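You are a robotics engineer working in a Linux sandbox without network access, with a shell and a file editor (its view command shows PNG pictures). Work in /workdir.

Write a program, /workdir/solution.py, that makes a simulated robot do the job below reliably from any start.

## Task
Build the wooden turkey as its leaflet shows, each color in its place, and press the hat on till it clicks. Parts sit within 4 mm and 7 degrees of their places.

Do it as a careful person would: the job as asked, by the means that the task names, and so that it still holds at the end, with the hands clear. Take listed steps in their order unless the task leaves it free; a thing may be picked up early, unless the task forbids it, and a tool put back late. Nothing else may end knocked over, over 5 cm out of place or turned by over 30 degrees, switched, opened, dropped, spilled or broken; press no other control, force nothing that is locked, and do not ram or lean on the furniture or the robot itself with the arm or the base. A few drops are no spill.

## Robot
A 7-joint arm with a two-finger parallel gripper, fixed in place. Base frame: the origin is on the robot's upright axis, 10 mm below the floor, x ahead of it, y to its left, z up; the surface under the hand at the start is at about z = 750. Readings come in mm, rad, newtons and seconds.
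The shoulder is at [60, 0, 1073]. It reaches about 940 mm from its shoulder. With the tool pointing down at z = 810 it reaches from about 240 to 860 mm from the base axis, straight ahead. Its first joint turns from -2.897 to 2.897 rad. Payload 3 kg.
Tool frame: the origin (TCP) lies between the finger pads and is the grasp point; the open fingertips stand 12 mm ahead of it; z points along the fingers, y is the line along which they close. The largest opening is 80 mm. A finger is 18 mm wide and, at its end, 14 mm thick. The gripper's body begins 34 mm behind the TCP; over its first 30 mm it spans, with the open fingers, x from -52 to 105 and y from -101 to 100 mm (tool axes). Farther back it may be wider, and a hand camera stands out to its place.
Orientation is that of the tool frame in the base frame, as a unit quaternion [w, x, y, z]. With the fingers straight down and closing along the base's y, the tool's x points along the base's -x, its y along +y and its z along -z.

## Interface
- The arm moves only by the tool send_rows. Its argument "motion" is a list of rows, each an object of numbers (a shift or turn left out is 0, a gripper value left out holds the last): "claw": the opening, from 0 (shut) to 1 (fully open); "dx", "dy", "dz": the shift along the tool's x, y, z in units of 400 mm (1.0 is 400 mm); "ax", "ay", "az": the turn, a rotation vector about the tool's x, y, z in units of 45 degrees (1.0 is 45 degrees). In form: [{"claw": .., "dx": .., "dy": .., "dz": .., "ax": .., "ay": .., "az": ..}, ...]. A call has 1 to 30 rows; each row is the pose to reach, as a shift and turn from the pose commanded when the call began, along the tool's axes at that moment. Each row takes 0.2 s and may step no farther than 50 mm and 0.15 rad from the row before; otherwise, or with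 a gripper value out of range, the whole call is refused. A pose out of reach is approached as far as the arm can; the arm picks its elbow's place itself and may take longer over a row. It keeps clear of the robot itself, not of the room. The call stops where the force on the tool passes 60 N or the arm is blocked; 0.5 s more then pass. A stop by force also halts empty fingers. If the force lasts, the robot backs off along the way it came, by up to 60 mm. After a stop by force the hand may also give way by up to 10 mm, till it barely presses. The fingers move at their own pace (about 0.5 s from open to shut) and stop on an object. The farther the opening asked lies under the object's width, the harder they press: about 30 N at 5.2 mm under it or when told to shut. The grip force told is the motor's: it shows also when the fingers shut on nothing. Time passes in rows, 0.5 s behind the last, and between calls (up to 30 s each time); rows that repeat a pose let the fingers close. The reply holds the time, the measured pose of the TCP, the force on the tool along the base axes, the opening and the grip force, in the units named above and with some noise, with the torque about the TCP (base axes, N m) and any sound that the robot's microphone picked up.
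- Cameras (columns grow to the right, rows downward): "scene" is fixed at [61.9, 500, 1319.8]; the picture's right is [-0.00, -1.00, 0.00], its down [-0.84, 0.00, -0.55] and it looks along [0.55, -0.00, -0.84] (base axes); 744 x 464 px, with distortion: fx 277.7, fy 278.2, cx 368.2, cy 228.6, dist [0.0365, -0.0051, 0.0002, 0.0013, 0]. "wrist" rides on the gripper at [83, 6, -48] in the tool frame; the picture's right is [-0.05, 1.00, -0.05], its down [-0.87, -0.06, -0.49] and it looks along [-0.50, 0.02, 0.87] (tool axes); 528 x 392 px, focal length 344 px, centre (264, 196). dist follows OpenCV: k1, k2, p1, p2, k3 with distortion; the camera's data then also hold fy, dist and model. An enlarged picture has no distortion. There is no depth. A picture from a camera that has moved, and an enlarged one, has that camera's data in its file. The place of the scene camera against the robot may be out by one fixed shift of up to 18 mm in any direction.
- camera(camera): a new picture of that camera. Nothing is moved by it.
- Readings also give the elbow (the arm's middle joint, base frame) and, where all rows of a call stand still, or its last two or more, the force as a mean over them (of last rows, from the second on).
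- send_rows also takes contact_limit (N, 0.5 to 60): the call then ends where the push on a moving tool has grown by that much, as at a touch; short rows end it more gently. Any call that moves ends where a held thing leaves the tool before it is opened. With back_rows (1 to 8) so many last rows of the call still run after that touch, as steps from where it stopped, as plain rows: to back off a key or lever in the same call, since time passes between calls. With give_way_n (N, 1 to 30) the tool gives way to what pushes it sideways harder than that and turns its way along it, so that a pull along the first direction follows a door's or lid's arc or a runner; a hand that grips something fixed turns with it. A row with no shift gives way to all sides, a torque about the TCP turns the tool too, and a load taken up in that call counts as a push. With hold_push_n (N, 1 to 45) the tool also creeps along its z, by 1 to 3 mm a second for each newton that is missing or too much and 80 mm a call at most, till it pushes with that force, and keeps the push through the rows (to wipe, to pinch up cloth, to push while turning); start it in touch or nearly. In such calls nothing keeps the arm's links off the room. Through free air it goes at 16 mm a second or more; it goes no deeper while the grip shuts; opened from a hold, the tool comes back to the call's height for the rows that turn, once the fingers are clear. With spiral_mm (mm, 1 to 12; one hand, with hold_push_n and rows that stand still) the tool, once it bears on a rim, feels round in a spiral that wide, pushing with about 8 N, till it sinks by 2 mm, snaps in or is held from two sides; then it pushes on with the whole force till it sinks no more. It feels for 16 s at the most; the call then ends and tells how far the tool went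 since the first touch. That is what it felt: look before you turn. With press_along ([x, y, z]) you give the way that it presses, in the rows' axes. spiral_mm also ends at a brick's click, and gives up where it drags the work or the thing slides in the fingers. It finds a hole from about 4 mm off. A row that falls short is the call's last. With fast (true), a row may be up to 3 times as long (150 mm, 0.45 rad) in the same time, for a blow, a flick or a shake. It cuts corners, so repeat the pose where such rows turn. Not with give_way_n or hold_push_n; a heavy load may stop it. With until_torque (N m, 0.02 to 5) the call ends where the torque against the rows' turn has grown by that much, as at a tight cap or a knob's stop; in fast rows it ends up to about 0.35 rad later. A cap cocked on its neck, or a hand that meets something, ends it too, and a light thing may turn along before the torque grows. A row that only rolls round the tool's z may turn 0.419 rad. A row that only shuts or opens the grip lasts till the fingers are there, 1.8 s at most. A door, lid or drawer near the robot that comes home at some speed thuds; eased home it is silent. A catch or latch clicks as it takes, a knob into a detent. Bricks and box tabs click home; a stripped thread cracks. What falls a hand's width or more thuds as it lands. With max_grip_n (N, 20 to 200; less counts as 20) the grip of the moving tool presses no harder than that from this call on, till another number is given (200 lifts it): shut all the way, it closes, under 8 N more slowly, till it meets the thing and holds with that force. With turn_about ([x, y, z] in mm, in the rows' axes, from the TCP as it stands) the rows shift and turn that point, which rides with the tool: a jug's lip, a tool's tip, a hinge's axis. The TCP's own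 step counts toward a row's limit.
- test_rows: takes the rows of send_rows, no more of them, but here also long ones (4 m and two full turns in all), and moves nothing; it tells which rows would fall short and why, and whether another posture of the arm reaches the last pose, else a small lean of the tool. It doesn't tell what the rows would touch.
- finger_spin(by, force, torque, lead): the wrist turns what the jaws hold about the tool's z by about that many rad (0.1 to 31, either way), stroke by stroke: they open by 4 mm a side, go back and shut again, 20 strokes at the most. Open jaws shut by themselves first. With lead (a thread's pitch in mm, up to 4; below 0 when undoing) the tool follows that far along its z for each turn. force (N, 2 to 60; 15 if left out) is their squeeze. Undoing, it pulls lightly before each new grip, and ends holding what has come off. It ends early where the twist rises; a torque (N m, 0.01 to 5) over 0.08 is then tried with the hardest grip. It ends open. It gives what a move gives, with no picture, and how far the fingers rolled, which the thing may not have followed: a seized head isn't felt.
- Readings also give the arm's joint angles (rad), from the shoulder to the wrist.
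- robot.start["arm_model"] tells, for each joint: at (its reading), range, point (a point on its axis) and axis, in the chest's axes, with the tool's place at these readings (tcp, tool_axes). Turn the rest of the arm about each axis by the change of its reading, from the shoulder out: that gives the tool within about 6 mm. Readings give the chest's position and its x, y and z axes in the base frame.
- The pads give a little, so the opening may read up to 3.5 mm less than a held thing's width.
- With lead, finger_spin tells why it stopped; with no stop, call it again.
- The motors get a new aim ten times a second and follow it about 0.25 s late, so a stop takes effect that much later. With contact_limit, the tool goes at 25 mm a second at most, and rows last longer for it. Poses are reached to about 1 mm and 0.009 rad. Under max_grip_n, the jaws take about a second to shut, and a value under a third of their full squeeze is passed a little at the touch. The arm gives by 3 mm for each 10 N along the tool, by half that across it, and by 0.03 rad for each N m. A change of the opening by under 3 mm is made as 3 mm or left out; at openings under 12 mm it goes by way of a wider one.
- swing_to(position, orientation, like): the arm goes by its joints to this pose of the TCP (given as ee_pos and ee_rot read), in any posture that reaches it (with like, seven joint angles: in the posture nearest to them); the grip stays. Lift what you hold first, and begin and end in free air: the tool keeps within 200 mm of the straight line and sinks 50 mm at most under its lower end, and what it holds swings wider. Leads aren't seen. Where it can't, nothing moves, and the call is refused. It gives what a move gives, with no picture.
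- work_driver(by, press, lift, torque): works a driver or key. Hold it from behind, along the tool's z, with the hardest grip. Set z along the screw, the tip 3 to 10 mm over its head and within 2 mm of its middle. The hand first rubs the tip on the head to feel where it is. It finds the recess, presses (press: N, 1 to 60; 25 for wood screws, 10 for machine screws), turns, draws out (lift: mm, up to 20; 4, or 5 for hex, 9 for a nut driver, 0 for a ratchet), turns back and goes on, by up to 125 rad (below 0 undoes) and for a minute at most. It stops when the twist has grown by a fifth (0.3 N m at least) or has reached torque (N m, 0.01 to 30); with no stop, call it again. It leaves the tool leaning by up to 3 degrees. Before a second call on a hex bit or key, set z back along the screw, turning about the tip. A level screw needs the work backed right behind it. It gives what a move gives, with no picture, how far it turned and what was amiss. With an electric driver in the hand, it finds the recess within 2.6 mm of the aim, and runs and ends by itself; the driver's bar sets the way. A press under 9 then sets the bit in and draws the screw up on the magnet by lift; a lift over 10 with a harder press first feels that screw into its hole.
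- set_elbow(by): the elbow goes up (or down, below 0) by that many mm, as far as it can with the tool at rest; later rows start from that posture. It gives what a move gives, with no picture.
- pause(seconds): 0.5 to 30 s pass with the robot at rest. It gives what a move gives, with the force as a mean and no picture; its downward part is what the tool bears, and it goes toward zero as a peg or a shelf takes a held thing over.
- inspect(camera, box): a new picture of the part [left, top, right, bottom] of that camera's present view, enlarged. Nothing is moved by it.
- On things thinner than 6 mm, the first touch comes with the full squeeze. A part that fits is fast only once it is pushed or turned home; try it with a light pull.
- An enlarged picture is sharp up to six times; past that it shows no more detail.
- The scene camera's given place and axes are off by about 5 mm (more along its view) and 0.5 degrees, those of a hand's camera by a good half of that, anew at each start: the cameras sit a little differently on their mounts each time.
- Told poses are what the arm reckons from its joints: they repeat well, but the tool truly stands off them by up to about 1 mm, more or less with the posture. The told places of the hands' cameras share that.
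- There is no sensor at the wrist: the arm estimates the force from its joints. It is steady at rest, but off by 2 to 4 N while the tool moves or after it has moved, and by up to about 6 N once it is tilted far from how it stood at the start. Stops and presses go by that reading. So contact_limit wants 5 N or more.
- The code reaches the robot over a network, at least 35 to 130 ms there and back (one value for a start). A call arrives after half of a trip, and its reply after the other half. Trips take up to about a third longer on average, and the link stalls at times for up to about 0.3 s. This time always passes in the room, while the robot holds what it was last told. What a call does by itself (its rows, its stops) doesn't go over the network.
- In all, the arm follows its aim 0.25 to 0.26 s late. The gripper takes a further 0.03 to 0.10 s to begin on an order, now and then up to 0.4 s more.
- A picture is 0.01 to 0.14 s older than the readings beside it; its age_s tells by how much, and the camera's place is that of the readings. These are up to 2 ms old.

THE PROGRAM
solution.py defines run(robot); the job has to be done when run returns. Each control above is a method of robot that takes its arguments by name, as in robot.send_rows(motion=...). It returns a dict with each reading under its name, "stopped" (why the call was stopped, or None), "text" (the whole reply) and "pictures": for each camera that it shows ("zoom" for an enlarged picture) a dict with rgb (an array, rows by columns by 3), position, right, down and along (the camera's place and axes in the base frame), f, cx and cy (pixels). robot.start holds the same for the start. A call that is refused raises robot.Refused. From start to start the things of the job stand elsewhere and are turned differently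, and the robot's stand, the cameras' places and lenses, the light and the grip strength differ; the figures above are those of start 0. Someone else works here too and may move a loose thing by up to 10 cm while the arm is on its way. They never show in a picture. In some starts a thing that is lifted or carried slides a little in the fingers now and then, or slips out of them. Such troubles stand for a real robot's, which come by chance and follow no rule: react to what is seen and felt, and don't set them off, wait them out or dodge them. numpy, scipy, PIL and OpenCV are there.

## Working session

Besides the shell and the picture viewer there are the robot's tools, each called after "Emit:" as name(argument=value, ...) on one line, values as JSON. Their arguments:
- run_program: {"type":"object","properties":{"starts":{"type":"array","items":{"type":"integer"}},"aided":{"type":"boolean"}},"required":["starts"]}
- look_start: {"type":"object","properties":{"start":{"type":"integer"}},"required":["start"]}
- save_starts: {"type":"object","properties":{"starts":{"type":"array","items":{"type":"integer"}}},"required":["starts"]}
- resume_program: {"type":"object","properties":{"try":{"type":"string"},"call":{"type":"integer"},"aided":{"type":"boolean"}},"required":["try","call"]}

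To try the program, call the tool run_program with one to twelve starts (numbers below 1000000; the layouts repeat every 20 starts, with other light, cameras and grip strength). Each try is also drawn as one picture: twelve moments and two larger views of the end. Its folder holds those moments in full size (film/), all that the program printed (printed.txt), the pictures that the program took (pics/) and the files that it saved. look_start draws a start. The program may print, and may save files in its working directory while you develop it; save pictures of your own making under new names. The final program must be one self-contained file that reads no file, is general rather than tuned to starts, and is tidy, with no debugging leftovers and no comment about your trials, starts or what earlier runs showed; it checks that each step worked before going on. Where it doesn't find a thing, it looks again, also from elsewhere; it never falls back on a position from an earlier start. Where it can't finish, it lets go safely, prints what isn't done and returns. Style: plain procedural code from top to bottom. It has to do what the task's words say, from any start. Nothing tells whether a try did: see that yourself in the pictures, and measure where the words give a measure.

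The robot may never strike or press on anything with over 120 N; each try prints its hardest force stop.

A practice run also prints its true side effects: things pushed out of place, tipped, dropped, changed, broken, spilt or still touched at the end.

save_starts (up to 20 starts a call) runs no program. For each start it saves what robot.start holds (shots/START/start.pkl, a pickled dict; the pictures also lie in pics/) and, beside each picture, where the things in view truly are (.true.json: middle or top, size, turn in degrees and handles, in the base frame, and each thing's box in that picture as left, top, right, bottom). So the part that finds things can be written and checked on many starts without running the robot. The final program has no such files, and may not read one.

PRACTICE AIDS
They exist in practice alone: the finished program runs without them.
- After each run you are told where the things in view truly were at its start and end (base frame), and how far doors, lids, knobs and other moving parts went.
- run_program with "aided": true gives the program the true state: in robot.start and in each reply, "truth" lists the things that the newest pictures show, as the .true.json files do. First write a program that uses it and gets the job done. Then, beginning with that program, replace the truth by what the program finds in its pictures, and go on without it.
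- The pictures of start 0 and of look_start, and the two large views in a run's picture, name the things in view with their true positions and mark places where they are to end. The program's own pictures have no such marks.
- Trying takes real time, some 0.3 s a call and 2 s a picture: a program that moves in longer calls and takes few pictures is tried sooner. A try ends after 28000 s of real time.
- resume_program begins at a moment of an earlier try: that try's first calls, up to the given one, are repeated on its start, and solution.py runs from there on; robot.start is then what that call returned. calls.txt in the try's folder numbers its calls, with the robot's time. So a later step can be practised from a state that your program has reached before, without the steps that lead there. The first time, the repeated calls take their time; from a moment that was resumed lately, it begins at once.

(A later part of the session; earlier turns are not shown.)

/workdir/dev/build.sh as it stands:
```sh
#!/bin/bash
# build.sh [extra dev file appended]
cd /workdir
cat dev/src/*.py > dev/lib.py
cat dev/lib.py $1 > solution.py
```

```bash
cd /workdir; cat dev/src/1_model.py dev/src/3_arm.py
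```

```text
"""Builds the wooden turkey as its leaflet shows.

The kit's parts are known by shape and colour. They are found by fitting their outlines to pictures
of the hand camera, and each grasp is chosen against a model of the hand and of what stands around.
Lengths are in mm and angles in degrees, but for the joints (rad). Poses are 4 x 4 matrices.
"""
import itertools

import cv2
import numpy as np
from scipy.spatial import ConvexHull, cKDTree
from scipy.spatial.transform import Rotation

W = {}  # all that is known about the robot and the table, filled in as the job goes on


# ---------------------------------------------------------------- geometry

def shift(x, y=None, z=None):
    pose = np.eye(4)
    pose[:3, 3] = x if y is None else (x, y, z)
    return pose


def turn(x=0.0, y=0.0, z=0.0):
    pose = np.eye(4)
    pose[:3, :3] = cv2.Rodrigues(np.radians([x, y, z]))[0]
    return pose


def inverse(pose):
    return np.linalg.inv(pose)


def apply(pose, points):
    return np.asarray(points, float) @ pose[:3, :3].T + pose[:3, 3]


def unit(vectors):
    return vectors / np.maximum(np.linalg.norm(vectors, axis=-1, keepdims=True), 1e-9)


def rotation_vector(pose):
    return Rotation.from_matrix(pose[:3, :3]).as_rotvec()


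def heading(vector):
    return np.degrees(np.arctan2(vector[1], vector[0]))


def angle_between(a, b):
    return np.degrees(np.arccos(np.clip(unit(a) @ unit(b), -1, 1)))


def lean(pose):
    return np.degrees(np.arccos(np.clip(pose[2, 2], -1, 1)))


def distance(a, b):
    return np.linalg.norm(a[:3, 3] - b[:3, 3])


# ---------------------------------------------------------------- the kit, at its nominal size

# A tone is log(red / green), log(green / blue) and log brightness, less those of the racks.
TONES = {
    "rack": (0.0, 0.0, 0.0), "white": (0.03, 0.06, 0.44), "black": (0.02, 0.01, -0.9),
    "cream": (0.08, 0.16, 0.14), "pale": (0.21, 0.29, 0.0), "walnut": (0.30, 0.25, -0.43),
    "dark": (0.30, 0.23, -0.72), "brown": (0.36, 0.36, -0.38), "orange": (0.60, 0.58, -0.26),
    "red": (0.75, 0.10, -0.6), "green": (-0.11, 0.34, -0.44), "yellow": (0.27, 0.91, -0.13),
}
RACK_TOP, HOLDER_HEIGHT, PLATE_TOP, TAB, SLOT_DEPTH = 8.0, 14.0, 21.8, 23.7, 22.0
DRUM_RADIUS, DRUM_AXIS = 68.0, 34.0
ROWS = {"large": (52.0, (-48, -24, 0, 24, 48)), "small": (25.0, (-36, -12, 12, 36)),
        "wing": (-8.1, (-58, 58)), "head": (-8.1, (0,))}
PEGS = ((-86.0, -46.0), (86.0, -46.0))
BALL, BALL_RADIUS, HAT_SEAT = 73.5, 18.0, 91.0
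BLADES = {  # (half width, height) up the outline
    "large": ((7, TAB), (17.7, 60), (21.9, 80), (23, 95), (21, 107.5), (14.7, 117), (6, 125), (0, 129)),
    "small": ((7, TAB), (15, 51.6), (17, 65.8), (16.5, 74), (12.8, 81.6), (7.7, 86.6), (0, 90.3)),
    "wing": ((7, TAB), (16.2, 45), (17.9, 54), (16.9, 60), (12.3, 65), (0, 70.5)),
}
RACK = (128.5, 162.5)  # half its size
HOLDERS = ((-87.5, 117.5), (0, 117.5), (87.5, 117.5), (-44, 12), (44, 12))  # on both racks
LAST_HOLDER = ((80, -100), (-76, -98))  # on the right rack, on the left rack
PAGE = shift(0, 0, 1.9) @ turn(x=60)  # the leaflet's page leans back; x runs across it and y up it
TOP_VIEW, TOP_VIEW_SCALE = np.array([100.4, 43.9]), 0.46  # its picture "from above"
KIT = {"large": ("red", "red", "orange", "orange", "yellow"), "small": ("green", "green", "cream", "cream"),
       "head": ("brown",), "wing": ("dark", "dark"), "hat": ("black",), "pumpkin": ("orange", "white")}


def box(xs, ys, zs):
    return np.array(list(itertools.product(xs, ys, zs)), float)


def lathe(profile, sides=28):
    a = np.linspace(0, 2 * np.pi, sides, endpoint=False)
    return np.vstack([np.c_[r * np.cos(a), r * np.sin(a), np.full(sides, z)] for r, z in profile])


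def ball(centre, radius, sides=28):
    a = np.linspace(0, np.pi, sides // 2 + 1)
    return lathe(zip(radius * np.sin(a), radius * np.cos(a)), sides) + centre


def plate_outline():
    a = np.radians(np.linspace(0, 90, 7))
    corner = np.c_[92 + 28 * np.cos(a), 47 + 28 * np.sin(a)]
    return np.vstack([corner, corner[::-1] * (-1, 1), -corner, corner[::-1] * (1, -1)])


def slot_frame(y, angle):
    """Where the end of a tab sits in the body when it is home."""
    return shift(0, y, DRUM_AXIS) @ turn(y=angle) @ shift(0, 0, DRUM_RADIUS - SLOT_DEPTH)


def solids(kind):
    """The convex pieces of a thing, as (tone, corners); "own" is the colour of the single part."""
    tab = ("pale", np.vstack([box((-7, 7), (-3, 3), (3, TAB)), box((-5.2, 5.2), (-1.2, 1.2), (0,))]))
    if kind in BLADES:
        return [("own", np.vstack([box((-w, w), (-3, 3), (z,)) for w, z in BLADES[kind]])), tab]
    if kind == "head":
        hat = [(tone.replace("own", "black"), corners + (0, 0, HAT_SEAT)) for tone, corners in solids("hat")]
        return [("own", ball((0, 0, BALL), BALL_RADIUS)), ("own", lathe(((12.1, 24.2), (9.6, 59)))), tab,
                ("pale", lathe(((3.05, 91), (3.05, 97.7), (2, 98.8)), 12)),
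                ("yellow", apply(shift(0, -17, 71.5) @ turn(x=90), lathe(((5, 0), (0.5, 10.5)), 12))),
                ("red", ball((0, -14.5, 59), 4.5, 12)),
                ("white", ball((-7, -14.5, 78.5), 4.2, 12)), ("white", ball((7, -14.5, 78.5), 4.2, 12)),
                *(hat if W.get("hat is on") else ())]
    if kind == "hat":
        return [("own", lathe(((20, 0), (20, 3)))), ("own", lathe(((12.2, 8), (10.7, 25.7)))),
                ("yellow", lathe(((12.8, 3), (12.4, 8))))]
    if kind == "pumpkin":
        flesh = lathe(((13.3, 0), (17.6, 5), (20, 10), (20.1, 15), (18, 21), (12.8, 26.7)), 32)
        flesh[:, :2] *= np.resize((1, 0.97, 0.94, 0.97), (len(flesh), 1))
        return [("own", flesh), ("dark", lathe(((4, 26.7), (3, 35.7)), 12))]
    if kind == "body":
        a = np.radians(np.arange(-90, 91, 6))
        arc = zip(DRUM_RADIUS * np.sin(a), DRUM_AXIS + DRUM_RADIUS * np.cos(a))
        return [("walnut", np.vstack([box((x,), (-21.9, 64.2), (z, PLATE_TOP)) for x, z in arc])),
                (None, np.vstack([box((x,), (y,), (0, PLATE_TOP)) for x, y in plate_outline()]))]
    if kind == "peg":
        return [(None, lathe(((3.7, 0), (3.7, 11)), 16))]
    if kind == "holder":
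        return [(None, box((-15, 15), (-13, 13), (0, HOLDER_HEIGHT)))]
    if kind == "leaflet":
        return [(None, apply(PAGE, box((-210, 210), (0, 300), (-4, 0))))]
    return [("rack", box((-1, 1), (-1, 1), (0, 1)) * (*RACK, RACK_TOP))]


def patch_marks(corners, pose, spacing):
    """Marks round a dark patch, whose corners run anticlockwise in the xy plane of a pose."""
    found = []
    corners = np.c_[corners, np.zeros(len(corners))]
    for a, b in zip(corners, np.roll(corners, -1, 0)):
        count = max(1, round(np.linalg.norm(b - a) / spacing))
        inward = pose[:3, :3] @ np.cross((0, 0, 1), unit(b - a))
        found += [(*apply(pose, a + (b - a) * (i + 0.5) / count), *inward, *pose[:3, 2], -9, 9)
                  for i in range(count)]
    return found


def marks(kind):
    """Points on a thing's surface where light meets dark. Each has its place, the way to the dark
    side, the surface's normal, and the range of slopes, toward the dark side, that it is seen from."""
    found = []
    if kind == "holder":
        found += patch_marks(((7.4, 3.4), (-7.4, 3.4), (-7.4, -3.4), (7.4, -3.4)),
                             shift(0, 0, HOLDER_HEIGHT), 1.5)
    if kind == "leaflet":
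        first_step = ((-176.6, 210), (-132, 203), (-121.9, 216.4), (-123.1, 225.9), (-130.5, 237),
                      (-141.6, 243.4), (-152.7, 243.4), (-163.9, 237), (-175.6, 222.1))
        drum = np.array(((68, 64.2), (-68, 64.2), (-68, -21.9), (68, -21.9)))
        for patch in (first_step, TOP_VIEW + TOP_VIEW_SCALE * plate_outline(), TOP_VIEW + TOP_VIEW_SCALE * drum):
            found += patch_marks(patch, PAGE, 6)
    if kind == "body":
        across = np.array([0.0, 1.0, 0.0])
        for y, angles in (ROWS["large"], ROWS["small"], (ROWS["head"][0], (-58, 0, 58))):
            ends = (-86, *angles, 86)
            for a, b in zip(ends, ends[1:]):
                for angle, side in itertools.product(np.linspace(a + 9.5, b - 9.5, (b - a) // 7), (-1, 1)):
                    frame = slot_frame(y, angle)
                    found.append((*apply(frame, (0, 3.35 * side, SLOT_DEPTH)), *across * side, *frame[:3, 2], -9, 9))
            for angle, side, off in itertools.product(angles, (-1, 1), (-1.4, 0, 1.4)):
                frame = slot_frame(y, angle)
                ways = (*frame[:3, 0] * -side, *frame[:3, 2])
                found.append((*apply(frame, (8.65 * side, off, SLOT_DEPTH - 0.5)), *ways, -9, -0.9))
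                found.append((*apply(frame, (7.33 * side, off * 0.6, SLOT_DEPTH - 2.8)), *ways, -0.45, 9))
    return np.array(found, float).reshape(-1, 11)


def skin(corners, spacing):
    """Points all over the hull of some corners."""
    points = [corners]
    for a, b, c in corners[ConvexHull(corners).simplices]:
        n = int(max(np.linalg.norm(a - b), np.linalg.norm(b - c), np.linalg.norm(c - a)) / spacing * 1.5) + 1
        i, j = np.triu_indices(n + 1)
        points.append(a + np.outer(j, b - a) / n + np.outer(i, c - b) / n)
    points = np.vstack(points)
    return points[np.unique(np.round(points / spacing), axis=0, return_index=True)[1]]


def faces_of(corners):
    """Planes round some corners, as rows of outward normal and offset. Round things get fewer."""
    faces = np.unique(np.round(ConvexHull(corners).equations, 4), axis=0)
    if len(faces) > 90:
        ways = np.unique(np.round(ball((0, 0, 0), 1, 16), 4), axis=0)
        faces = np.c_[ways, -(corners @ ways.T).max(0)]
    return faces


def scale_of(kind):
    """Kits come a little larger or smaller; the leaflet is a sheet of A3."""
    return 1.0 if kind == "leaflet" else W["scale"]


def shape(kind):
    """A kind of thing at the size that it has here."""
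    if kind not in W["shapes"]:
        pieces = []
        for tone, corners in solids(kind):
            corners = corners[ConvexHull(corners).vertices] * scale_of(kind)
            pieces.append((tone, corners, faces_of(corners)))
        spots = marks(kind)
        spots[:, :3] *= scale_of(kind)
        corners = np.vstack([piece[1] for piece in pieces])
        middle = (corners.min(0) + corners.max(0)) / 2
        radius = np.linalg.norm(corners - middle, axis=1).max()
        cloud = np.vstack([skin(piece[1], max(3.5, radius / 26)) for piece in pieces])
        W["shapes"][kind] = {"pieces": pieces, "marks": spots, "corners": corners, "middle": middle,
                             "radius": radius, "cloud": cloud}
    return W["shapes"][kind]


def sized(pose):
    """A nominal pose within a thing, at the kit's size."""
    return shift(pose[:3, 3] * (W["scale"] - 1)) @ pose


def new_thing(kind, colour=None, base=None, within=None):
    thing = {"kind": kind, "colour": colour, "pose": None, "base": base, "within": within, "seat": None}
    W["things"].append(thing)
    return thing


def name_of(thing):
    return " ".join(word for word in (thing["colour"], thing["kind"]) if word)


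def middle_of(thing):
    return apply(thing["pose"], shape(thing["kind"])["middle"])


def corners_of(thing):
    return apply(thing["pose"], shape(thing["kind"])["corners"])


def room_of(thing, margin):
    return ball(middle_of(thing), shape(thing["kind"])["radius"] + margin, 8)


def cloud_of(thing):
    return apply(thing["pose"], shape(thing["kind"])["cloud"])


def known_things(*left_out):
    """All things whose pose is known. Those that ride on another are first brought along with it."""
    for thing in W["things"]:
        if thing["base"]:
            thing["pose"] = None if thing["base"]["pose"] is None else thing["base"]["pose"] @ thing["within"]
    return [t for t in W["things"] if t["pose"] is not None and not any(t is other for other in left_out)]


def of_kind(*kinds):
    return [thing for thing in known_things() if thing["kind"] in kinds]


def ground(points):
    """The height of the table, or of the rack or the body's plate, under some points."""
    heights = np.full(np.shape(points)[:-1], W["table"])
    for thing in of_kind("rack", "body"):
        half, top = (RACK, RACK_TOP) if thing["kind"] == "rack" else (plate_outline().max(0), PLATE_TOP)
        inside = (np.abs(apply(inverse(thing["pose"]), points)[..., :2]) / W["scale"] < half).all(-1)
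        heights = np.where(inside, W["table"] + top * W["scale"], heights)
    return heights


# ---------------------------------------------------------------- the arm and the room that it needs

FINGER_PIECES = (box((-9, 9), (0, 15), (12, -6)),
                 np.vstack([box((-9, 9), (4, 15), (-6,)), box((-11, 11), (8, 26.5), (-24, -40))]))
HAND_PIECES = (np.vstack([box((-19, 19), (-101, 101), (-34,)), box((-32, 32), (-104, 104), (-100,))]),
               box((-52, 0), (-20, 20), (-40, -85)), box((-55, 55), (-95, 95), (-105, -165)),
               box((-50, 50), (-50, 50), (-100, -265)))
CAMERA_CASE = box((-22, 22), (-22, 22), (-38, 2))


def arm_at(joints):
    """The tool's pose at some joint angles, a point on each joint's axis, and these axes."""
    arm, pose = W["arm"], W["chest"]
    points, axes = [], []
    for point, axis, angle in zip(arm["point"], arm["axis"], joints - arm["at"]):
        points.append(apply(pose, point))
        axes.append(pose[:3, :3] @ axis)
        pose = pose @ shift(point) @ turn(*np.degrees(axis * angle)) @ shift(-point)
    return pose @ arm["tool"], np.array(points), np.array(axes)


def strain(joints):
    """How awkward a posture is: twisted, stretched or near a joint's limit. Returns its slope too."""
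    low, high = W["arm"]["range"].T
    twist = joints * (0, 0, 1, 0, 0.7, 0, 0)
    over = joints - np.clip(joints, low + 0.35, high - 0.35)
    return twist @ joints + 20 * over @ over, twist + 3 * over


def posture_for(target, joints=None, leeway=0.0):
    """Joint angles that reach a pose, starting from the given ones, or None. Plans leave some leeway unused."""
    if joints is None:
        bearing = np.radians(heading(apply(target, (0, 0, -200))))
        level = target[:2, 0] + target[:2, 2] * target[2, 0] / max(1 - target[2, 2], 0.1)
        roll = (bearing - np.radians(heading(-level)) + 3.93) % (2 * np.pi) - 3.93
        joints = np.array([bearing, 0.2, 0, 2.0, 0, 0.95, roll])
    low, high = (W["arm"]["range"] + (-leeway, leeway)).T
    for count in range(40):
        tool, points, axes = arm_at(joints)
        error = np.r_[(target[:3, 3] - tool[:3, 3]) / 400, rotation_vector(target[:3, :3] @ tool[:3, :3].T)]
        if count > 7 and np.linalg.norm(error) < 0.002:
            return joints
        slopes = np.c_[np.cross(axes, tool[:3, 3] - points) / 400, axes].T
        ease, free = -0.25 * 0.9 ** count * strain(joints)[1], np.ones(7)
        while True:
            usable = slopes * free
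            step = ease * free + usable.T @ np.linalg.solve(usable @ usable.T + 0.002 * np.eye(6), error - usable @ ease)
            stuck = (joints <= low) & (step < 0) | (joints >= high) & (step > 0)
            if not stuck.any():
                break
            free[stuck] = 0
        joints = np.clip(joints + step / max(1, np.abs(step).max() / 0.5), low, high)
    return None


def surroundings(*left_out):
    """Points on all that stands on the table. The tail feathers wobble, so a finger may brush them."""
    clouds = [W["clutter"]]
    for thing in known_things(*left_out):
        if thing["kind"] == "large" and thing["base"]:
            clouds.append(apply(thing["pose"], shape("large")["cloud"] * (0.78, 0, 1)))
        elif thing["kind"] != "rack":
            clouds.append(cloud_of(thing))
    return cKDTree(np.vstack(clouds))


def gap_to(pieces, points):
    return min((points @ faces[:, :3].T + faces[:, 3]).max(1).min(initial=40) for _, faces in pieces)


def hand_room(tool, opening, around):
    """The least gap between the hand and what is around. That of the fingers, which is surer, counts more."""
    local = apply(inverse(tool), around.data)
    local = local[(local[:, 2] < 50) & (np.abs(local[:, 1]) < 145) & (np.abs(local[:, 0] - 28) < 125)]
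    beside = np.c_[local[:, 0], np.abs(local[:, 1]) - opening / 2, local[:, 2]]
    corners = apply(tool, np.vstack([piece[0] for piece in W["hand"]]))
    to_fence = -(corners[:, :2] @ W["fence"][:, :2].T + W["fence"][:, 2]).max()
    to_ground = min(corners[:, 2].min() - RACK_TOP, tool[2, 3]) - W["table"]
    fingers = gap_to(W["finger"], beside[np.abs(local[:, 0]) < 50])
    return min(gap_to(W["hand"], local), to_ground, to_fence, 2.5 * fingers, fingers + 6)


def arm_room(joints, around):
    _, points, axes = arm_at(joints)
    centres = np.vstack([np.linspace(points[3], points[4], 5), points[5] + np.outer((-70, 70), axes[5])])
    return min(around.query(centres, distance_upper_bound=110)[0].min(), centres[:, 2].min() - W["table"]) - 65


# ---------------------------------------------------------------- moving and looking

def note(reply, target=None):
    """Takes down a reply's readings. Tells whether the tool got to where it was sent."""
    tool = shift(reply["ee_pos"])
    tool[:3, :3] = Rotation.from_quat(np.roll(reply["ee_rot"], -1)).as_matrix()
    target = W.get("aim", tool) if target is None else target
    arrived = (not reply["stopped"] and distance(tool, target) < 4
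               and np.linalg.norm(rotation_vector(inverse(tool) @ target)) < 0.04)
    gave_up = not arrived or "out of reach" in reply["text"]
    W.update(tool=tool, aim=tool if gave_up else target, joints=np.array(reply["joint angles"]), reply=reply,
             opening=reply["gripper_width"], force=np.array(reply["wrist_force"]))
    W["clicked"] |= any(word in str(reply.get("heard")) for word in ("snap", "click"))
    part = W["held"]
    if part and W["opening"] < 1.5:
        part["pose"] = W["held"] = None
        raise RuntimeError(f"the {name_of(part)} slipped out of the fingers")
    if part:
        part["pose"] = tool @ W["in hand"]
    return arrived


def try_move(robot, target, step=40, **options):
    """Goes straight to a pose. Tells whether the tool got there."""
    way = inverse(W["aim"]) @ target
    path, spin = way[:3, 3], rotation_vector(way)
    count = min(30, int(max(np.linalg.norm(path) / step, np.linalg.norm(spin) / 0.14)) + 1)
    change = np.r_[path / 400, spin / (np.pi / 4)]
    rows = [dict(zip(("dx", "dy", "dz", "ax", "ay", "az"), (change * (i + 1) / count).tolist()))
            for i in range(count)]
    return note(robot.send_rows(motion=rows, **options), target)


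def move(robot, target, step=40, **options):
    if not try_move(robot, target, step, **options):
        raise RuntimeError(f"a move fell short ({W['reply']['stopped']})")


def set_grip(robot, opening):
    note(robot.send_rows(motion=[{"claw": float(min(opening / 80, 1))}] * 2, max_grip_n=70))


def raised(pose, height):
    """A pose lifted to a height; at the edge of the arm's reach it is drawn in as well."""
    rise = max(0.0, height - pose[2, 3])
    wrist = apply(pose, (0, 0, -200))[:2]
    inward = np.clip((np.linalg.norm(wrist) - 680) / 250, 0, 0.4) * rise
    return shift(*-unit(wrist) * inward, rise) @ pose


def swing_is_free(first, last, around, margin=22):
    for joints in np.linspace(first, last, int(np.abs(last - first).max() / 0.05) + 2):
        tool = arm_at(joints)[0]
        room = min(hand_room(tool, W["opening"], around), arm_room(joints, around))
        if W["held"]:
            load = cloud_of(dict(W["held"], pose=tool @ W["in hand"]))
            room = min(room, around.query(load[::3], distance_upper_bound=30)[0].min(), load[:, 2].min() - W["table"])
        if room < margin:
            return False
    return True


def swing(robot, goal, joints, halvings=3):
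    """Goes to a pose by the joints, in shorter stretches where the arm declines that."""
    try:
        reply = robot.swing_to(position=goal[:3, 3].tolist(), like=joints.tolist(),
                               orientation=np.roll(Rotation.from_matrix(goal[:3, :3]).as_quat(), 1).tolist())
    except robot.Refused:
        if not halvings:
            return move(robot, goal)
        between = (W["joints"] + joints) / 2
        swing(robot, arm_at(between)[0], between, halvings - 1)
        return swing(robot, goal, joints, halvings - 1)
    if not note(reply, goal):
        raise RuntimeError(f"a swing fell short ({reply['stopped']})")


def way_up(pose, joints, height, around):
    """A pose lifted to a height, and its joints or None. The hand is set more upright where the arm needs that."""
    up, axis = raised(pose, height), unit(np.cross(pose[:3, 2], (0, 0, -1)))
    if height <= pose[2, 3]:
        return pose, joints
    for angle in np.arange(0, min(31, (height - pose[2, 3]) / 4), 10):
        eased = shift(up[:3, 3]) @ turn(*axis * angle) @ shift(-up[:3, 3]) @ up
        there = posture_for(eased, joints, 0.05)
        if there is not None and (angle == 0 or swing_is_free(joints, there, around, 6)):
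            return eased, there
    return up, None


def travel(robot, goal, joints=None):
    """Goes to a pose over everything in between, and no higher than that takes."""
    joints = posture_for(goal, joints, 0.05)
    if joints is None:
        raise RuntimeError("a pose is out of reach")
    around = surroundings(W["held"])
    for height in np.arange(min(W["aim"][2, 3], goal[2, 3]), W["table"] + 560, 25):
        (up, first), (over, last) = way_up(W["aim"], W["joints"], height, around), way_up(goal, joints, height, around)
        if first is None or last is None or not swing_is_free(first, last, around):
            continue
        if distance(up, W["aim"]) > 1:
            move(robot, up)
        swing(robot, over, last)
        if distance(over, goal) > 1:
            move(robot, goal, 30)
        return
    raise RuntimeError("there is no free way to a pose")


def look(robot, points=None, camera="wrist"):
    """A picture taken at rest, enlarged so that it just holds some points."""
    note(robot.pause(seconds=0.5))
    lens = W["lenses"][camera]
    size = np.array(lens["rgb"].shape[1::-1])
    centre = half = size / 2
    if points is not None:
        pose = eye(lens) if lens["fixed"] else W["tool"] @ W["camera"] @ W["mount"]
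        pixels = np.clip(project(lens, points, pose), 0, size)
        half = size * np.clip(0.56 * (np.ptp(pixels, axis=0) / size).max(), 0.1, 0.5)
        centre = np.clip((pixels.min(0) + pixels.max(0)) / 2, half, size - half)
    reply = robot.inspect(camera=camera, box=np.round(np.r_[centre - half, centre + half]).astype(int).tolist())
    return picture_from(reply["pictures"]["zoom"], lens["fixed"])


def view_pose(target, bearing, slant, away):
    """The tool's pose from which the camera sees a point, looking along a bearing, slanted from straight down."""
    along = W["camera"][:3, 2]
    pose = turn(z=bearing) @ turn(y=180 + np.degrees(np.arctan2(-along[0], along[2])) - slant)
    return shift(target - apply(pose @ W["camera"], (0, 0, away))) @ pose


def look_from(robot, views, points=None):
    """Pictures from some poses. The camera rolls or draws back where it must; failing that, a view is left out."""
    pictures = []
    for pose in views:
        around = surroundings(W["held"])
        for back, roll in itertools.product(range(0, 200, 25), (0, -35, 35)):
            view = pose @ W["camera"] @ turn(z=roll) @ shift(0, 0, -back) @ inverse(W["camera"])
            joints = posture_for(view) if hand_room(view, W["opening"], around) > 30 else None
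            if joints is not None and strain(joints)[0] < 2.5 and swing_is_free(joints, joints, around):
                travel(robot, view, joints)
                pictures.append(look(robot, points))
                break
    return pictures
```

```bash
cd /workdir; export OMP_NUM_THREADS=1 OPENBLAS_NUM_THREADS=1; dev/build.sh dev/dbg.py; (python dev/t_plan.py w40 w41 w42 w43 w44 w50 w51 w52 > /tmp/p1.txt 2>&1 &) ; (python dev/t_plan.py w53 w54 w55 w56 w57 w58 w59 025_start64 > /tmp/p2.txt 2>&1 &); cat dev/src/5_plan.py
```

```text
# ---------------------------------------------------------------- choosing grasps

HOVER = 60.0  # how far from a grasp or a place the hand pauses
ABOVE = 50.0  # from how much higher it comes down to there with a part
NEAR = 32.0  # how far over its seat a part is lined up
EASY = 7.0  # for a move that costs less, no detour is looked for
ENOUGH = 8  # with so many grasps to choose from, a place is within easy reach
SLACK = 8.0  # how much wider than a part the fingers open


def grasp_shapes(kind):
    """Ways to hold a kind of part, but for turns about its own axis: (cost, tool's pose in the part)."""
    def hold(height, turned, back):
        return shift(0, 0, height * W["scale"]) @ turned @ shift(0, 0, back) @ turn(y=180)

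    if kind in BLADES:
        tip, widest = BLADES[kind][-1][1], max(BLADES[kind])[1]
        by_faces = [(cost + (a / 50) ** 2, hold(tip - 18, turn(y=a), back))
                    for a in range(-45, 46, 15) for cost, back in ((0, -7), (0.5, 5), (1, 14), (1.5, 18))]
        slants = (0, -11, 11, -22, 22) if kind == "wing" else (0, -7, 7)  # with more, the part turns in the grip
        by_edges = [(1 + abs(a) / 60, hold(widest - abs(a) / 9, turn(y=a) @ turn(x=b) @ turn(z=90), 3))
                    for a in slants for b in np.linspace(-88, 88, 17)]
        return by_faces + by_edges
    if kind == "head":
        by_neck = [(cost, hold(height, turn(y=a * side), 5)) for cost, height in ((0, 41), (1, 32), (2, 12))
                   for a in (55, 62, 70, 90) for side in (-1, 1)]
        return by_neck + [(cost, hold(BALL, turn(y=a), back)) for cost, back in ((0.5, 4), (1.5, 7.5))
                          for a in range(-90, 91, 10)]
    if kind == "hat":
        by_crown = [(abs(a) / 20, shift(0, 0, apply(turn(y=a), FINGER_PIECES[0])[:, 2].max()) @ hold(4.5, turn(y=a), 0))
                    for a in range(-90, 91, 15)]
        return by_crown + [(3, hold(1.5, turn(y=a), 3)) for a in range(135, 226, 15)]
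    by_stem = [(2.5, hold(31, turn(y=a), 9 + abs(a) / 8)) for a in (-16, -8, 0, 8, 16)]
    return [(0, hold(13.5, turn(y=a), 4)) for a in range(-180, 180, 15)] + by_stem


def squared(part):
    """A part's pose as it will be between the fingers, which set right a slight lean."""
    pose = part["pose"]
    return shift(pose[:3, 3]) @ turn(z=heading(pose[:, 0])) if lean(pose) < 5 else pose


def sway(part):
    """How much wider the fingers have to open for a part's lean."""
    return 2 * max(0, np.linalg.norm(corners_of(part) - corners_of(dict(part, pose=squared(part))), axis=1).max() - 1)


def tool_on(part, grasp):
    """The tool's pose for a grasp, lifted where the fingertips would meet the ground."""
    tool = squared(part) @ grasp
    tips = apply(tool, box((-9, 9), (-38, -20, 20, 38), (12,)))
    return shift(0, 0, np.clip((ground(tips) + 0.8 - tips[:, 2]).max(), 0, 12)) @ tool


def grasps(part):
    """The grasps that a part offers where it is: (cost, shape, tool's pose in the part, width), cheap first."""
    kind, pose, cloud = part["kind"], squared(part), shape(part["kind"])["cloud"]
    rolls = (0, 180)
    if kind not in BLADES:
        rolls = range(0, 360, 20) if lean(pose) < 15 else heading(pose[2]) + np.array((0, 180, -16, 16, 164, 196))
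    found = []
    for (cost, grasp), roll in itertools.product(grasp_shapes(kind), rolls):
        grasp = turn(z=roll) @ grasp
        if (pose @ grasp)[2, 2] > -0.25:
            continue
        local = apply(inverse(tool_on(part, grasp)) @ pose, cloud)
        between = local[(np.abs(local[:, 0]) < 9.5) & (np.abs(local[:, 2] - 2) < 9), 1]
        lopsided = (between.min() + between.max()) / 2 if len(between) > 3 else np.inf
        if abs(lopsided) < 3 and gap_to(W["hand"], local) > 3:
            grasp = grasp @ shift(0, lopsided, 0)
            found.append((cost + lopsided ** 2 / 4, grasp, inverse(pose) @ tool_on(part, grasp), np.ptp(between)))
    return sorted(found, key=lambda entry: entry[0])


def way_out(pose):
    """The way in which a part leaves a place: along its axis, or straight up where it lies."""
    return pose[:3, 2] if lean(pose) < 66 else np.array([0.0, 0.0, 1.0])


def ways_clear(part, pose, out, around):
    """Shifts that take a part so far out of a place that it can be lifted straight up: a long one and the least."""
    cloud = cloud_of(dict(part, pose=pose))[::2, None] + np.outer(range(0, 130, 10), (0, 0, 1))
    length = NEAR
    while out[2] < 0.99 and length < 95 and around.query(cloud + out * length, distance_upper_bound=9)[0].min() < 9:
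        length += 7
    return [out * far for far in sorted({max(length, HOVER), length}, reverse=True)]


def stop_cost(tool, opening, ways, around, known):
    """How good a pose is for taking or leaving a part. Returns a cost, the joints and the way out."""
    label = np.round(np.r_[tool[:3].ravel() * 20, opening / 4, ways[0]]).astype(int).tobytes()
    if label in known:
        return known[label]
    known[label] = (np.inf, None, None)
    room = hand_room(tool, opening, around)
    joints = posture_for(tool) if room > 1.5 else None
    if joints is None or arm_room(joints, around) < 5:
        return known[label]
    worst = strain(joints)[0]
    for choice in ([tool[:3, 2] * -HOVER], ways):
        for way in choice:
            hover = shift(way) @ tool
            path = [shift(way / 2) @ tool] + [raised(hover, hover[2, 3] + rise) for rise in (0, 25, ABOVE)]
            gap = min(hand_room(pose, opening, around) for pose in path)
            postures = [posture_for(pose, joints) for pose in path[1::2] if gap > 1.5]
            if postures and all(there is not None for there in postures):
                room, worst = min(room, gap), max(worst, *(strain(there)[0] for there in postures))
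                break
        else:
            return known[label]
    if way_up(path[-1], postures[-1], W["table"] + 350, around)[1] is not None:
        known[label] = (0.03 * max(0, 11 - room) ** 2 + 0.35 * worst + 1 + tool[2, 2], joints, way)
    return known[label]


def sight_cost(kind, tool, goal, around):
    """How badly the camera sees the lower end of a held part while that is lined up."""
    ray = (tool @ W["camera"] - goal)[:3, 3]
    line = apply(goal, (0, 0, NEAR)) + np.outer(np.linspace(0.1, 0.9, 20), ray)
    end_on = max(0, 30 - angle_between(ray, goal[:3, 2])) * (kind != "head")
    return (end_on / 8) ** 2 + 1.5 * (around.query(line, distance_upper_bound=10)[0].min() < 10)


def best_move(part, places, around, known, limit=np.inf):
    """The best way to bring a part to one of some places (cost, base, pose in the base), or None."""
    best, held = None, part is W["held"]
    goals = [base["pose"] @ within if base else within for _, base, within in places]
    ways = [ways_clear(part, goal, way_out(goal if place[1] else np.eye(4)), around)
            for goal, place in zip(goals, places)]
    own_ways, slack = ways_clear(part, part["pose"], way_out(squared(part)), around), SLACK + sway(part)
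    for cost, grasp, in_part, width in [(0, None, inverse(W["in hand"]), W["opening"] + 1)] if held else grasps(part):
        if cost >= limit:
            break
        take = (0, None, None) if held else stop_cost(squared(part) @ in_part, width + slack, own_ways, around, known)
        for index, (extra, base, within) in enumerate(places):
            tool, total = goals[index] @ in_part, cost + take[0] + extra
            if total < limit and base:
                total += sight_cost(part["kind"], tool, goals[index], around)
            if total < limit:
                leave = stop_cost(tool, width + SLACK, ways[index], around, known)
                if total + leave[0] < limit:
                    limit = total + leave[0]
                    best = {"cost": limit, "part": part, "grasp": grasp, "width": width, "place": index,
                            "base": base, "within": within, "take": take[1:], "leave": leave[1:]}
    return best


def free_spots(part, count=4):
    """Roomy, flat spots within easy reach."""
    spots = GRID[::5, ::5].reshape(-1, 3)
    spots = spots[np.abs(np.linalg.norm(spots, axis=1) - 570) < 130]
    rims = ground(spots[:, None] + lathe(((45, 0),), 8)) - W["table"]
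    spots = spots[(np.abs(rims - RACK_TOP * W["scale"]) < 1).all(1)]
    tall = surroundings(part, *of_kind("rack")).data
    room = cKDTree(tall[:, :2]).query(spots[:, :2])[0]
    chosen = []
    while len(chosen) < count and room.max(initial=0) > 32:
        chosen.append(spots[room.argmax()])
        room[np.linalg.norm(spots - chosen[-1], axis=1) < 110] = 0
    return chosen


def waiting_places(part):
    """Where a part can be left to be taken anew: places where it stands, and failing these, where it lies."""
    kind, spots = part["kind"], free_spots(part)
    if kind in ("hat", "pumpkin"):
        tips = [tip for tip in ((25, 60) if kind == "pumpkin" else (25, 112)) if tip < lean(part["pose"]) - 30]
        standing = [(3, None, resting(kind, turn(z=a), spot)) for spot in spots for a in range(0, 360, 40)]
        lying = [(tip / 15, None, resting(kind, turn(z=a) @ turn(x=tip) @ turn(z=roll - heading(part["pose"][2])), spot))
                 for spot in spots for a in range(0, 360, 40) for tip in tips for roll in (90,)]
        return standing, lying
    loose = cKDTree(np.vstack([cloud_of(other) for other in of_kind(*KIT) if other is not part] + [W["clutter"]]))
    standing = [(3, holder, turn(z=a)) for holder in of_kind("holder") for a in (0, 180)
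                if loose.query(cloud_of(dict(part, pose=holder["pose"] @ turn(z=a))))[0].min() > 7]
    lying = [(0, None, resting(kind, turn(z=heading(spot) + a - heading(part["pose"][:, 2])) @ part["pose"], spot))
             for spot in spots for a in (135, 180, 225) if lean(part["pose"]) > 60]
    return standing, lying


def plan_for(part, base, within, direct=False):
    """The next move for a part on its way to its place, or None."""
    step = {"head": 360, "hat": 20, "pumpkin": 20}.get(part["kind"], 180)
    places = [(0, base, within @ turn(z=a)) for a in range(0, 360, step)]
    around, known = surroundings(part), {}
    best = best_move(part, places, around, known)
    if direct or best and best["cost"] < EASY:
        return best
    (standing, lying), weighed = waiting_places(part), set()
    while True:
        detour = best_move(part, standing, around, known, best["cost"] if best else np.inf)
        if not detour or detour["place"] in weighed:
            return detour or best or best_move(part, lying, around, known)
        weighed.add(detour["place"])
        cost, stand, pose = standing[detour["place"]]
        onward = best_move(dict(part, pose=stand["pose"] @ pose if stand else pose), places, around, known)
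        standing[detour["place"]] = (max(cost, 1 + onward["cost"]) if onward else np.inf, stand, pose)


def showing_poses():
    """Two poses, turned against each other, in which the fixed camera sees the held part from the side."""
    lens, around, choices = W["lenses"]["scene"], surroundings(W["held"]), []
    spots = [(middle_of(rack) * share + middle_of(W["body"]) * (1 - share)) * (1, 1, 0) + (0, 0, W["table"] + height)
             for rack in of_kind("rack") for share in (0.1, 0.5, 1) for height in (220, 290)]
    for spot, side, lead in itertools.product(spots, (0, 180), (-25, 0, 25)):
        ray = eye(lens)[:3, 3] - spot
        facing = shift(spot) @ turn(z=heading(ray) + 90) @ turn(x=105 + angle_between(ray, np.array([0, 0, 1])))
        poses = [facing @ turn(y=lead + a) @ turn(z=side) for a in (-35, 35)]
        cost = np.linalg.norm(ray) / 300 + (spot[2] - W["table"]) / 100
        for pose in poses:
            seen = in_frame(lens, project(lens, corners_of(dict(W["held"], pose=pose @ W["in hand"]))), 25).all()
            joints = posture_for(pose) if seen and cost < np.inf else None
            if joints is None or not swing_is_free(joints, joints, around):
                cost = np.inf
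                continue
            points = arm_at(joints)[1]
            arm = cKDTree(np.vstack([np.linspace(points[1], points[3], 8), np.linspace(points[3], points[5], 8)]))
            cover = max(0, 170 - arm.query(spot + np.outer(np.linspace(0, 1, 30), ray))[0].min())
            cost += cover / 10 + strain(joints)[0] + np.abs(joints - W["joints"]).max() / 3 + pose[2, 2]
        choices.append((cost, poses))
    cost, poses = min(choices, key=lambda choice: choice[0])
    return poses if cost < np.inf else []


def fewest_choices(steps):
    """With how many grasps, up to enough, the hardest of the wings and pumpkins can be set in, in its turn."""
    real, counts = W["things"], []
    W["things"] = [thing for thing in real if thing["kind"] not in KIT]
    for kind, colour, base, within in sum(steps, []):
        if kind in ("wing", "pumpkin"):
            around, part = surroundings(), {"kind": kind, "pose": shift(0, 0, 2000)}
            goal = base["pose"] @ within
            ways = ways_clear(part, goal, way_out(goal), around)
            costs = (stop_cost(goal @ grasp, width + SLACK, ways, around, {})[0]
                     for _, grasp, _, width in grasps(part) if grasp[2, 2] < -0.69)
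            counts.append(sum(itertools.islice((1 for cost in costs if cost < 4), ENOUGH)))
        new_thing(kind, colour, W["things"][-1] if kind == "hat" else base, within)
    W["things"] = real
    return min(counts)


def possible_pushes():
    """Ways to push the body along the table by its drum: (length, tool's pose at the touch, way), short first."""
    body, found = W["body"], {}
    around = surroundings(body, *W["pegs"])
    others = [cloud_of(thing) for thing in known_things(body) if not thing["base"]]
    others = cKDTree(np.vstack(others + [W["clutter"]])[:, :2])
    table = ConvexHull(np.vstack([corners_of(thing) for thing in of_kind("rack", "body")])[:, :2]).equations
    touch = apply(turn(y=55), (0, 0, DRUM_RADIUS)) + (0, 0, DRUM_AXIS)
    for angle, x, y in ((0, -touch[0], 14), (180, touch[0], 14), (90, 0, -21.9), (270, 0, 64.2)):
        frame = body["pose"] @ sized(shift(x, y, touch[2])) @ turn(z=angle)
        for roll, length in itertools.product((0, 180), range(40, 170, 30)):
            tool, way = frame @ shift(-9, 0, 12) @ turn(z=roll) @ turn(y=180), frame[:3, 0]
            plate = (cloud_of(body)[::2, None] + np.outer(range(0, length + 1, 10), way))[..., :2]
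            gaps = others.query(plate, distance_upper_bound=20)[0].min(0)
            path = [shift(way * far) @ tool for far in range(-20, length + 1, 20)]
            if (gaps[1:].min() >= min(gaps[0], 14) and (plate @ table[:, :2].T + table[:, 2]).max() < 45
                    and min(hand_room(pose, 36, around) for pose in path) > 8
                    and all(posture_for(shift(0, 0, z) @ pose) is not None for pose in (path[0], path[-1]) for z in (0, 60))):
                found[length, angle] = (length, tool, way)
    return [found[key] for key in sorted(found)]


def best_push(steps):
    """The shortest push that brings all places on the body within easy reach, or None where none helps."""
    body, pose = W["body"], W["body"]["pose"]
    best = (fewest_choices(steps), None)
    for length, tool, way in possible_pushes() if best[0] < ENOUGH / 2 else ():
        if best[0] < ENOUGH:
            body["pose"] = shift(way * length) @ pose
            best = max(best, (fewest_choices(steps), (length, tool, way)), key=lambda choice: choice[0])
    body["pose"] = pose
    return best[1]


def leaflet_steps(colours):
    """The steps of the leaflet in their order; each lists its places as (kind, colour, base, pose in the base)."""
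    steps, head = [], next(part for part in W["parts"] if part["kind"] == "head")
    for kind in ("large", "small", "wing", "head"):
        y, angles = ROWS[kind]
        places = sorted(zip(angles, colours.get(kind, KIT[kind])), key=lambda place: -abs(place[0]))
        steps.append([(kind, colour, W["body"], sized(slot_frame(y, angle))) for angle, colour in places])
    steps.append([("hat", "black", head, sized(shift(0, 0, HAT_SEAT)))])
    steps.append([("pumpkin", colour, peg, np.eye(4)) for colour, peg in zip(colours["pumpkin"], W["pegs"])])
    return steps
```

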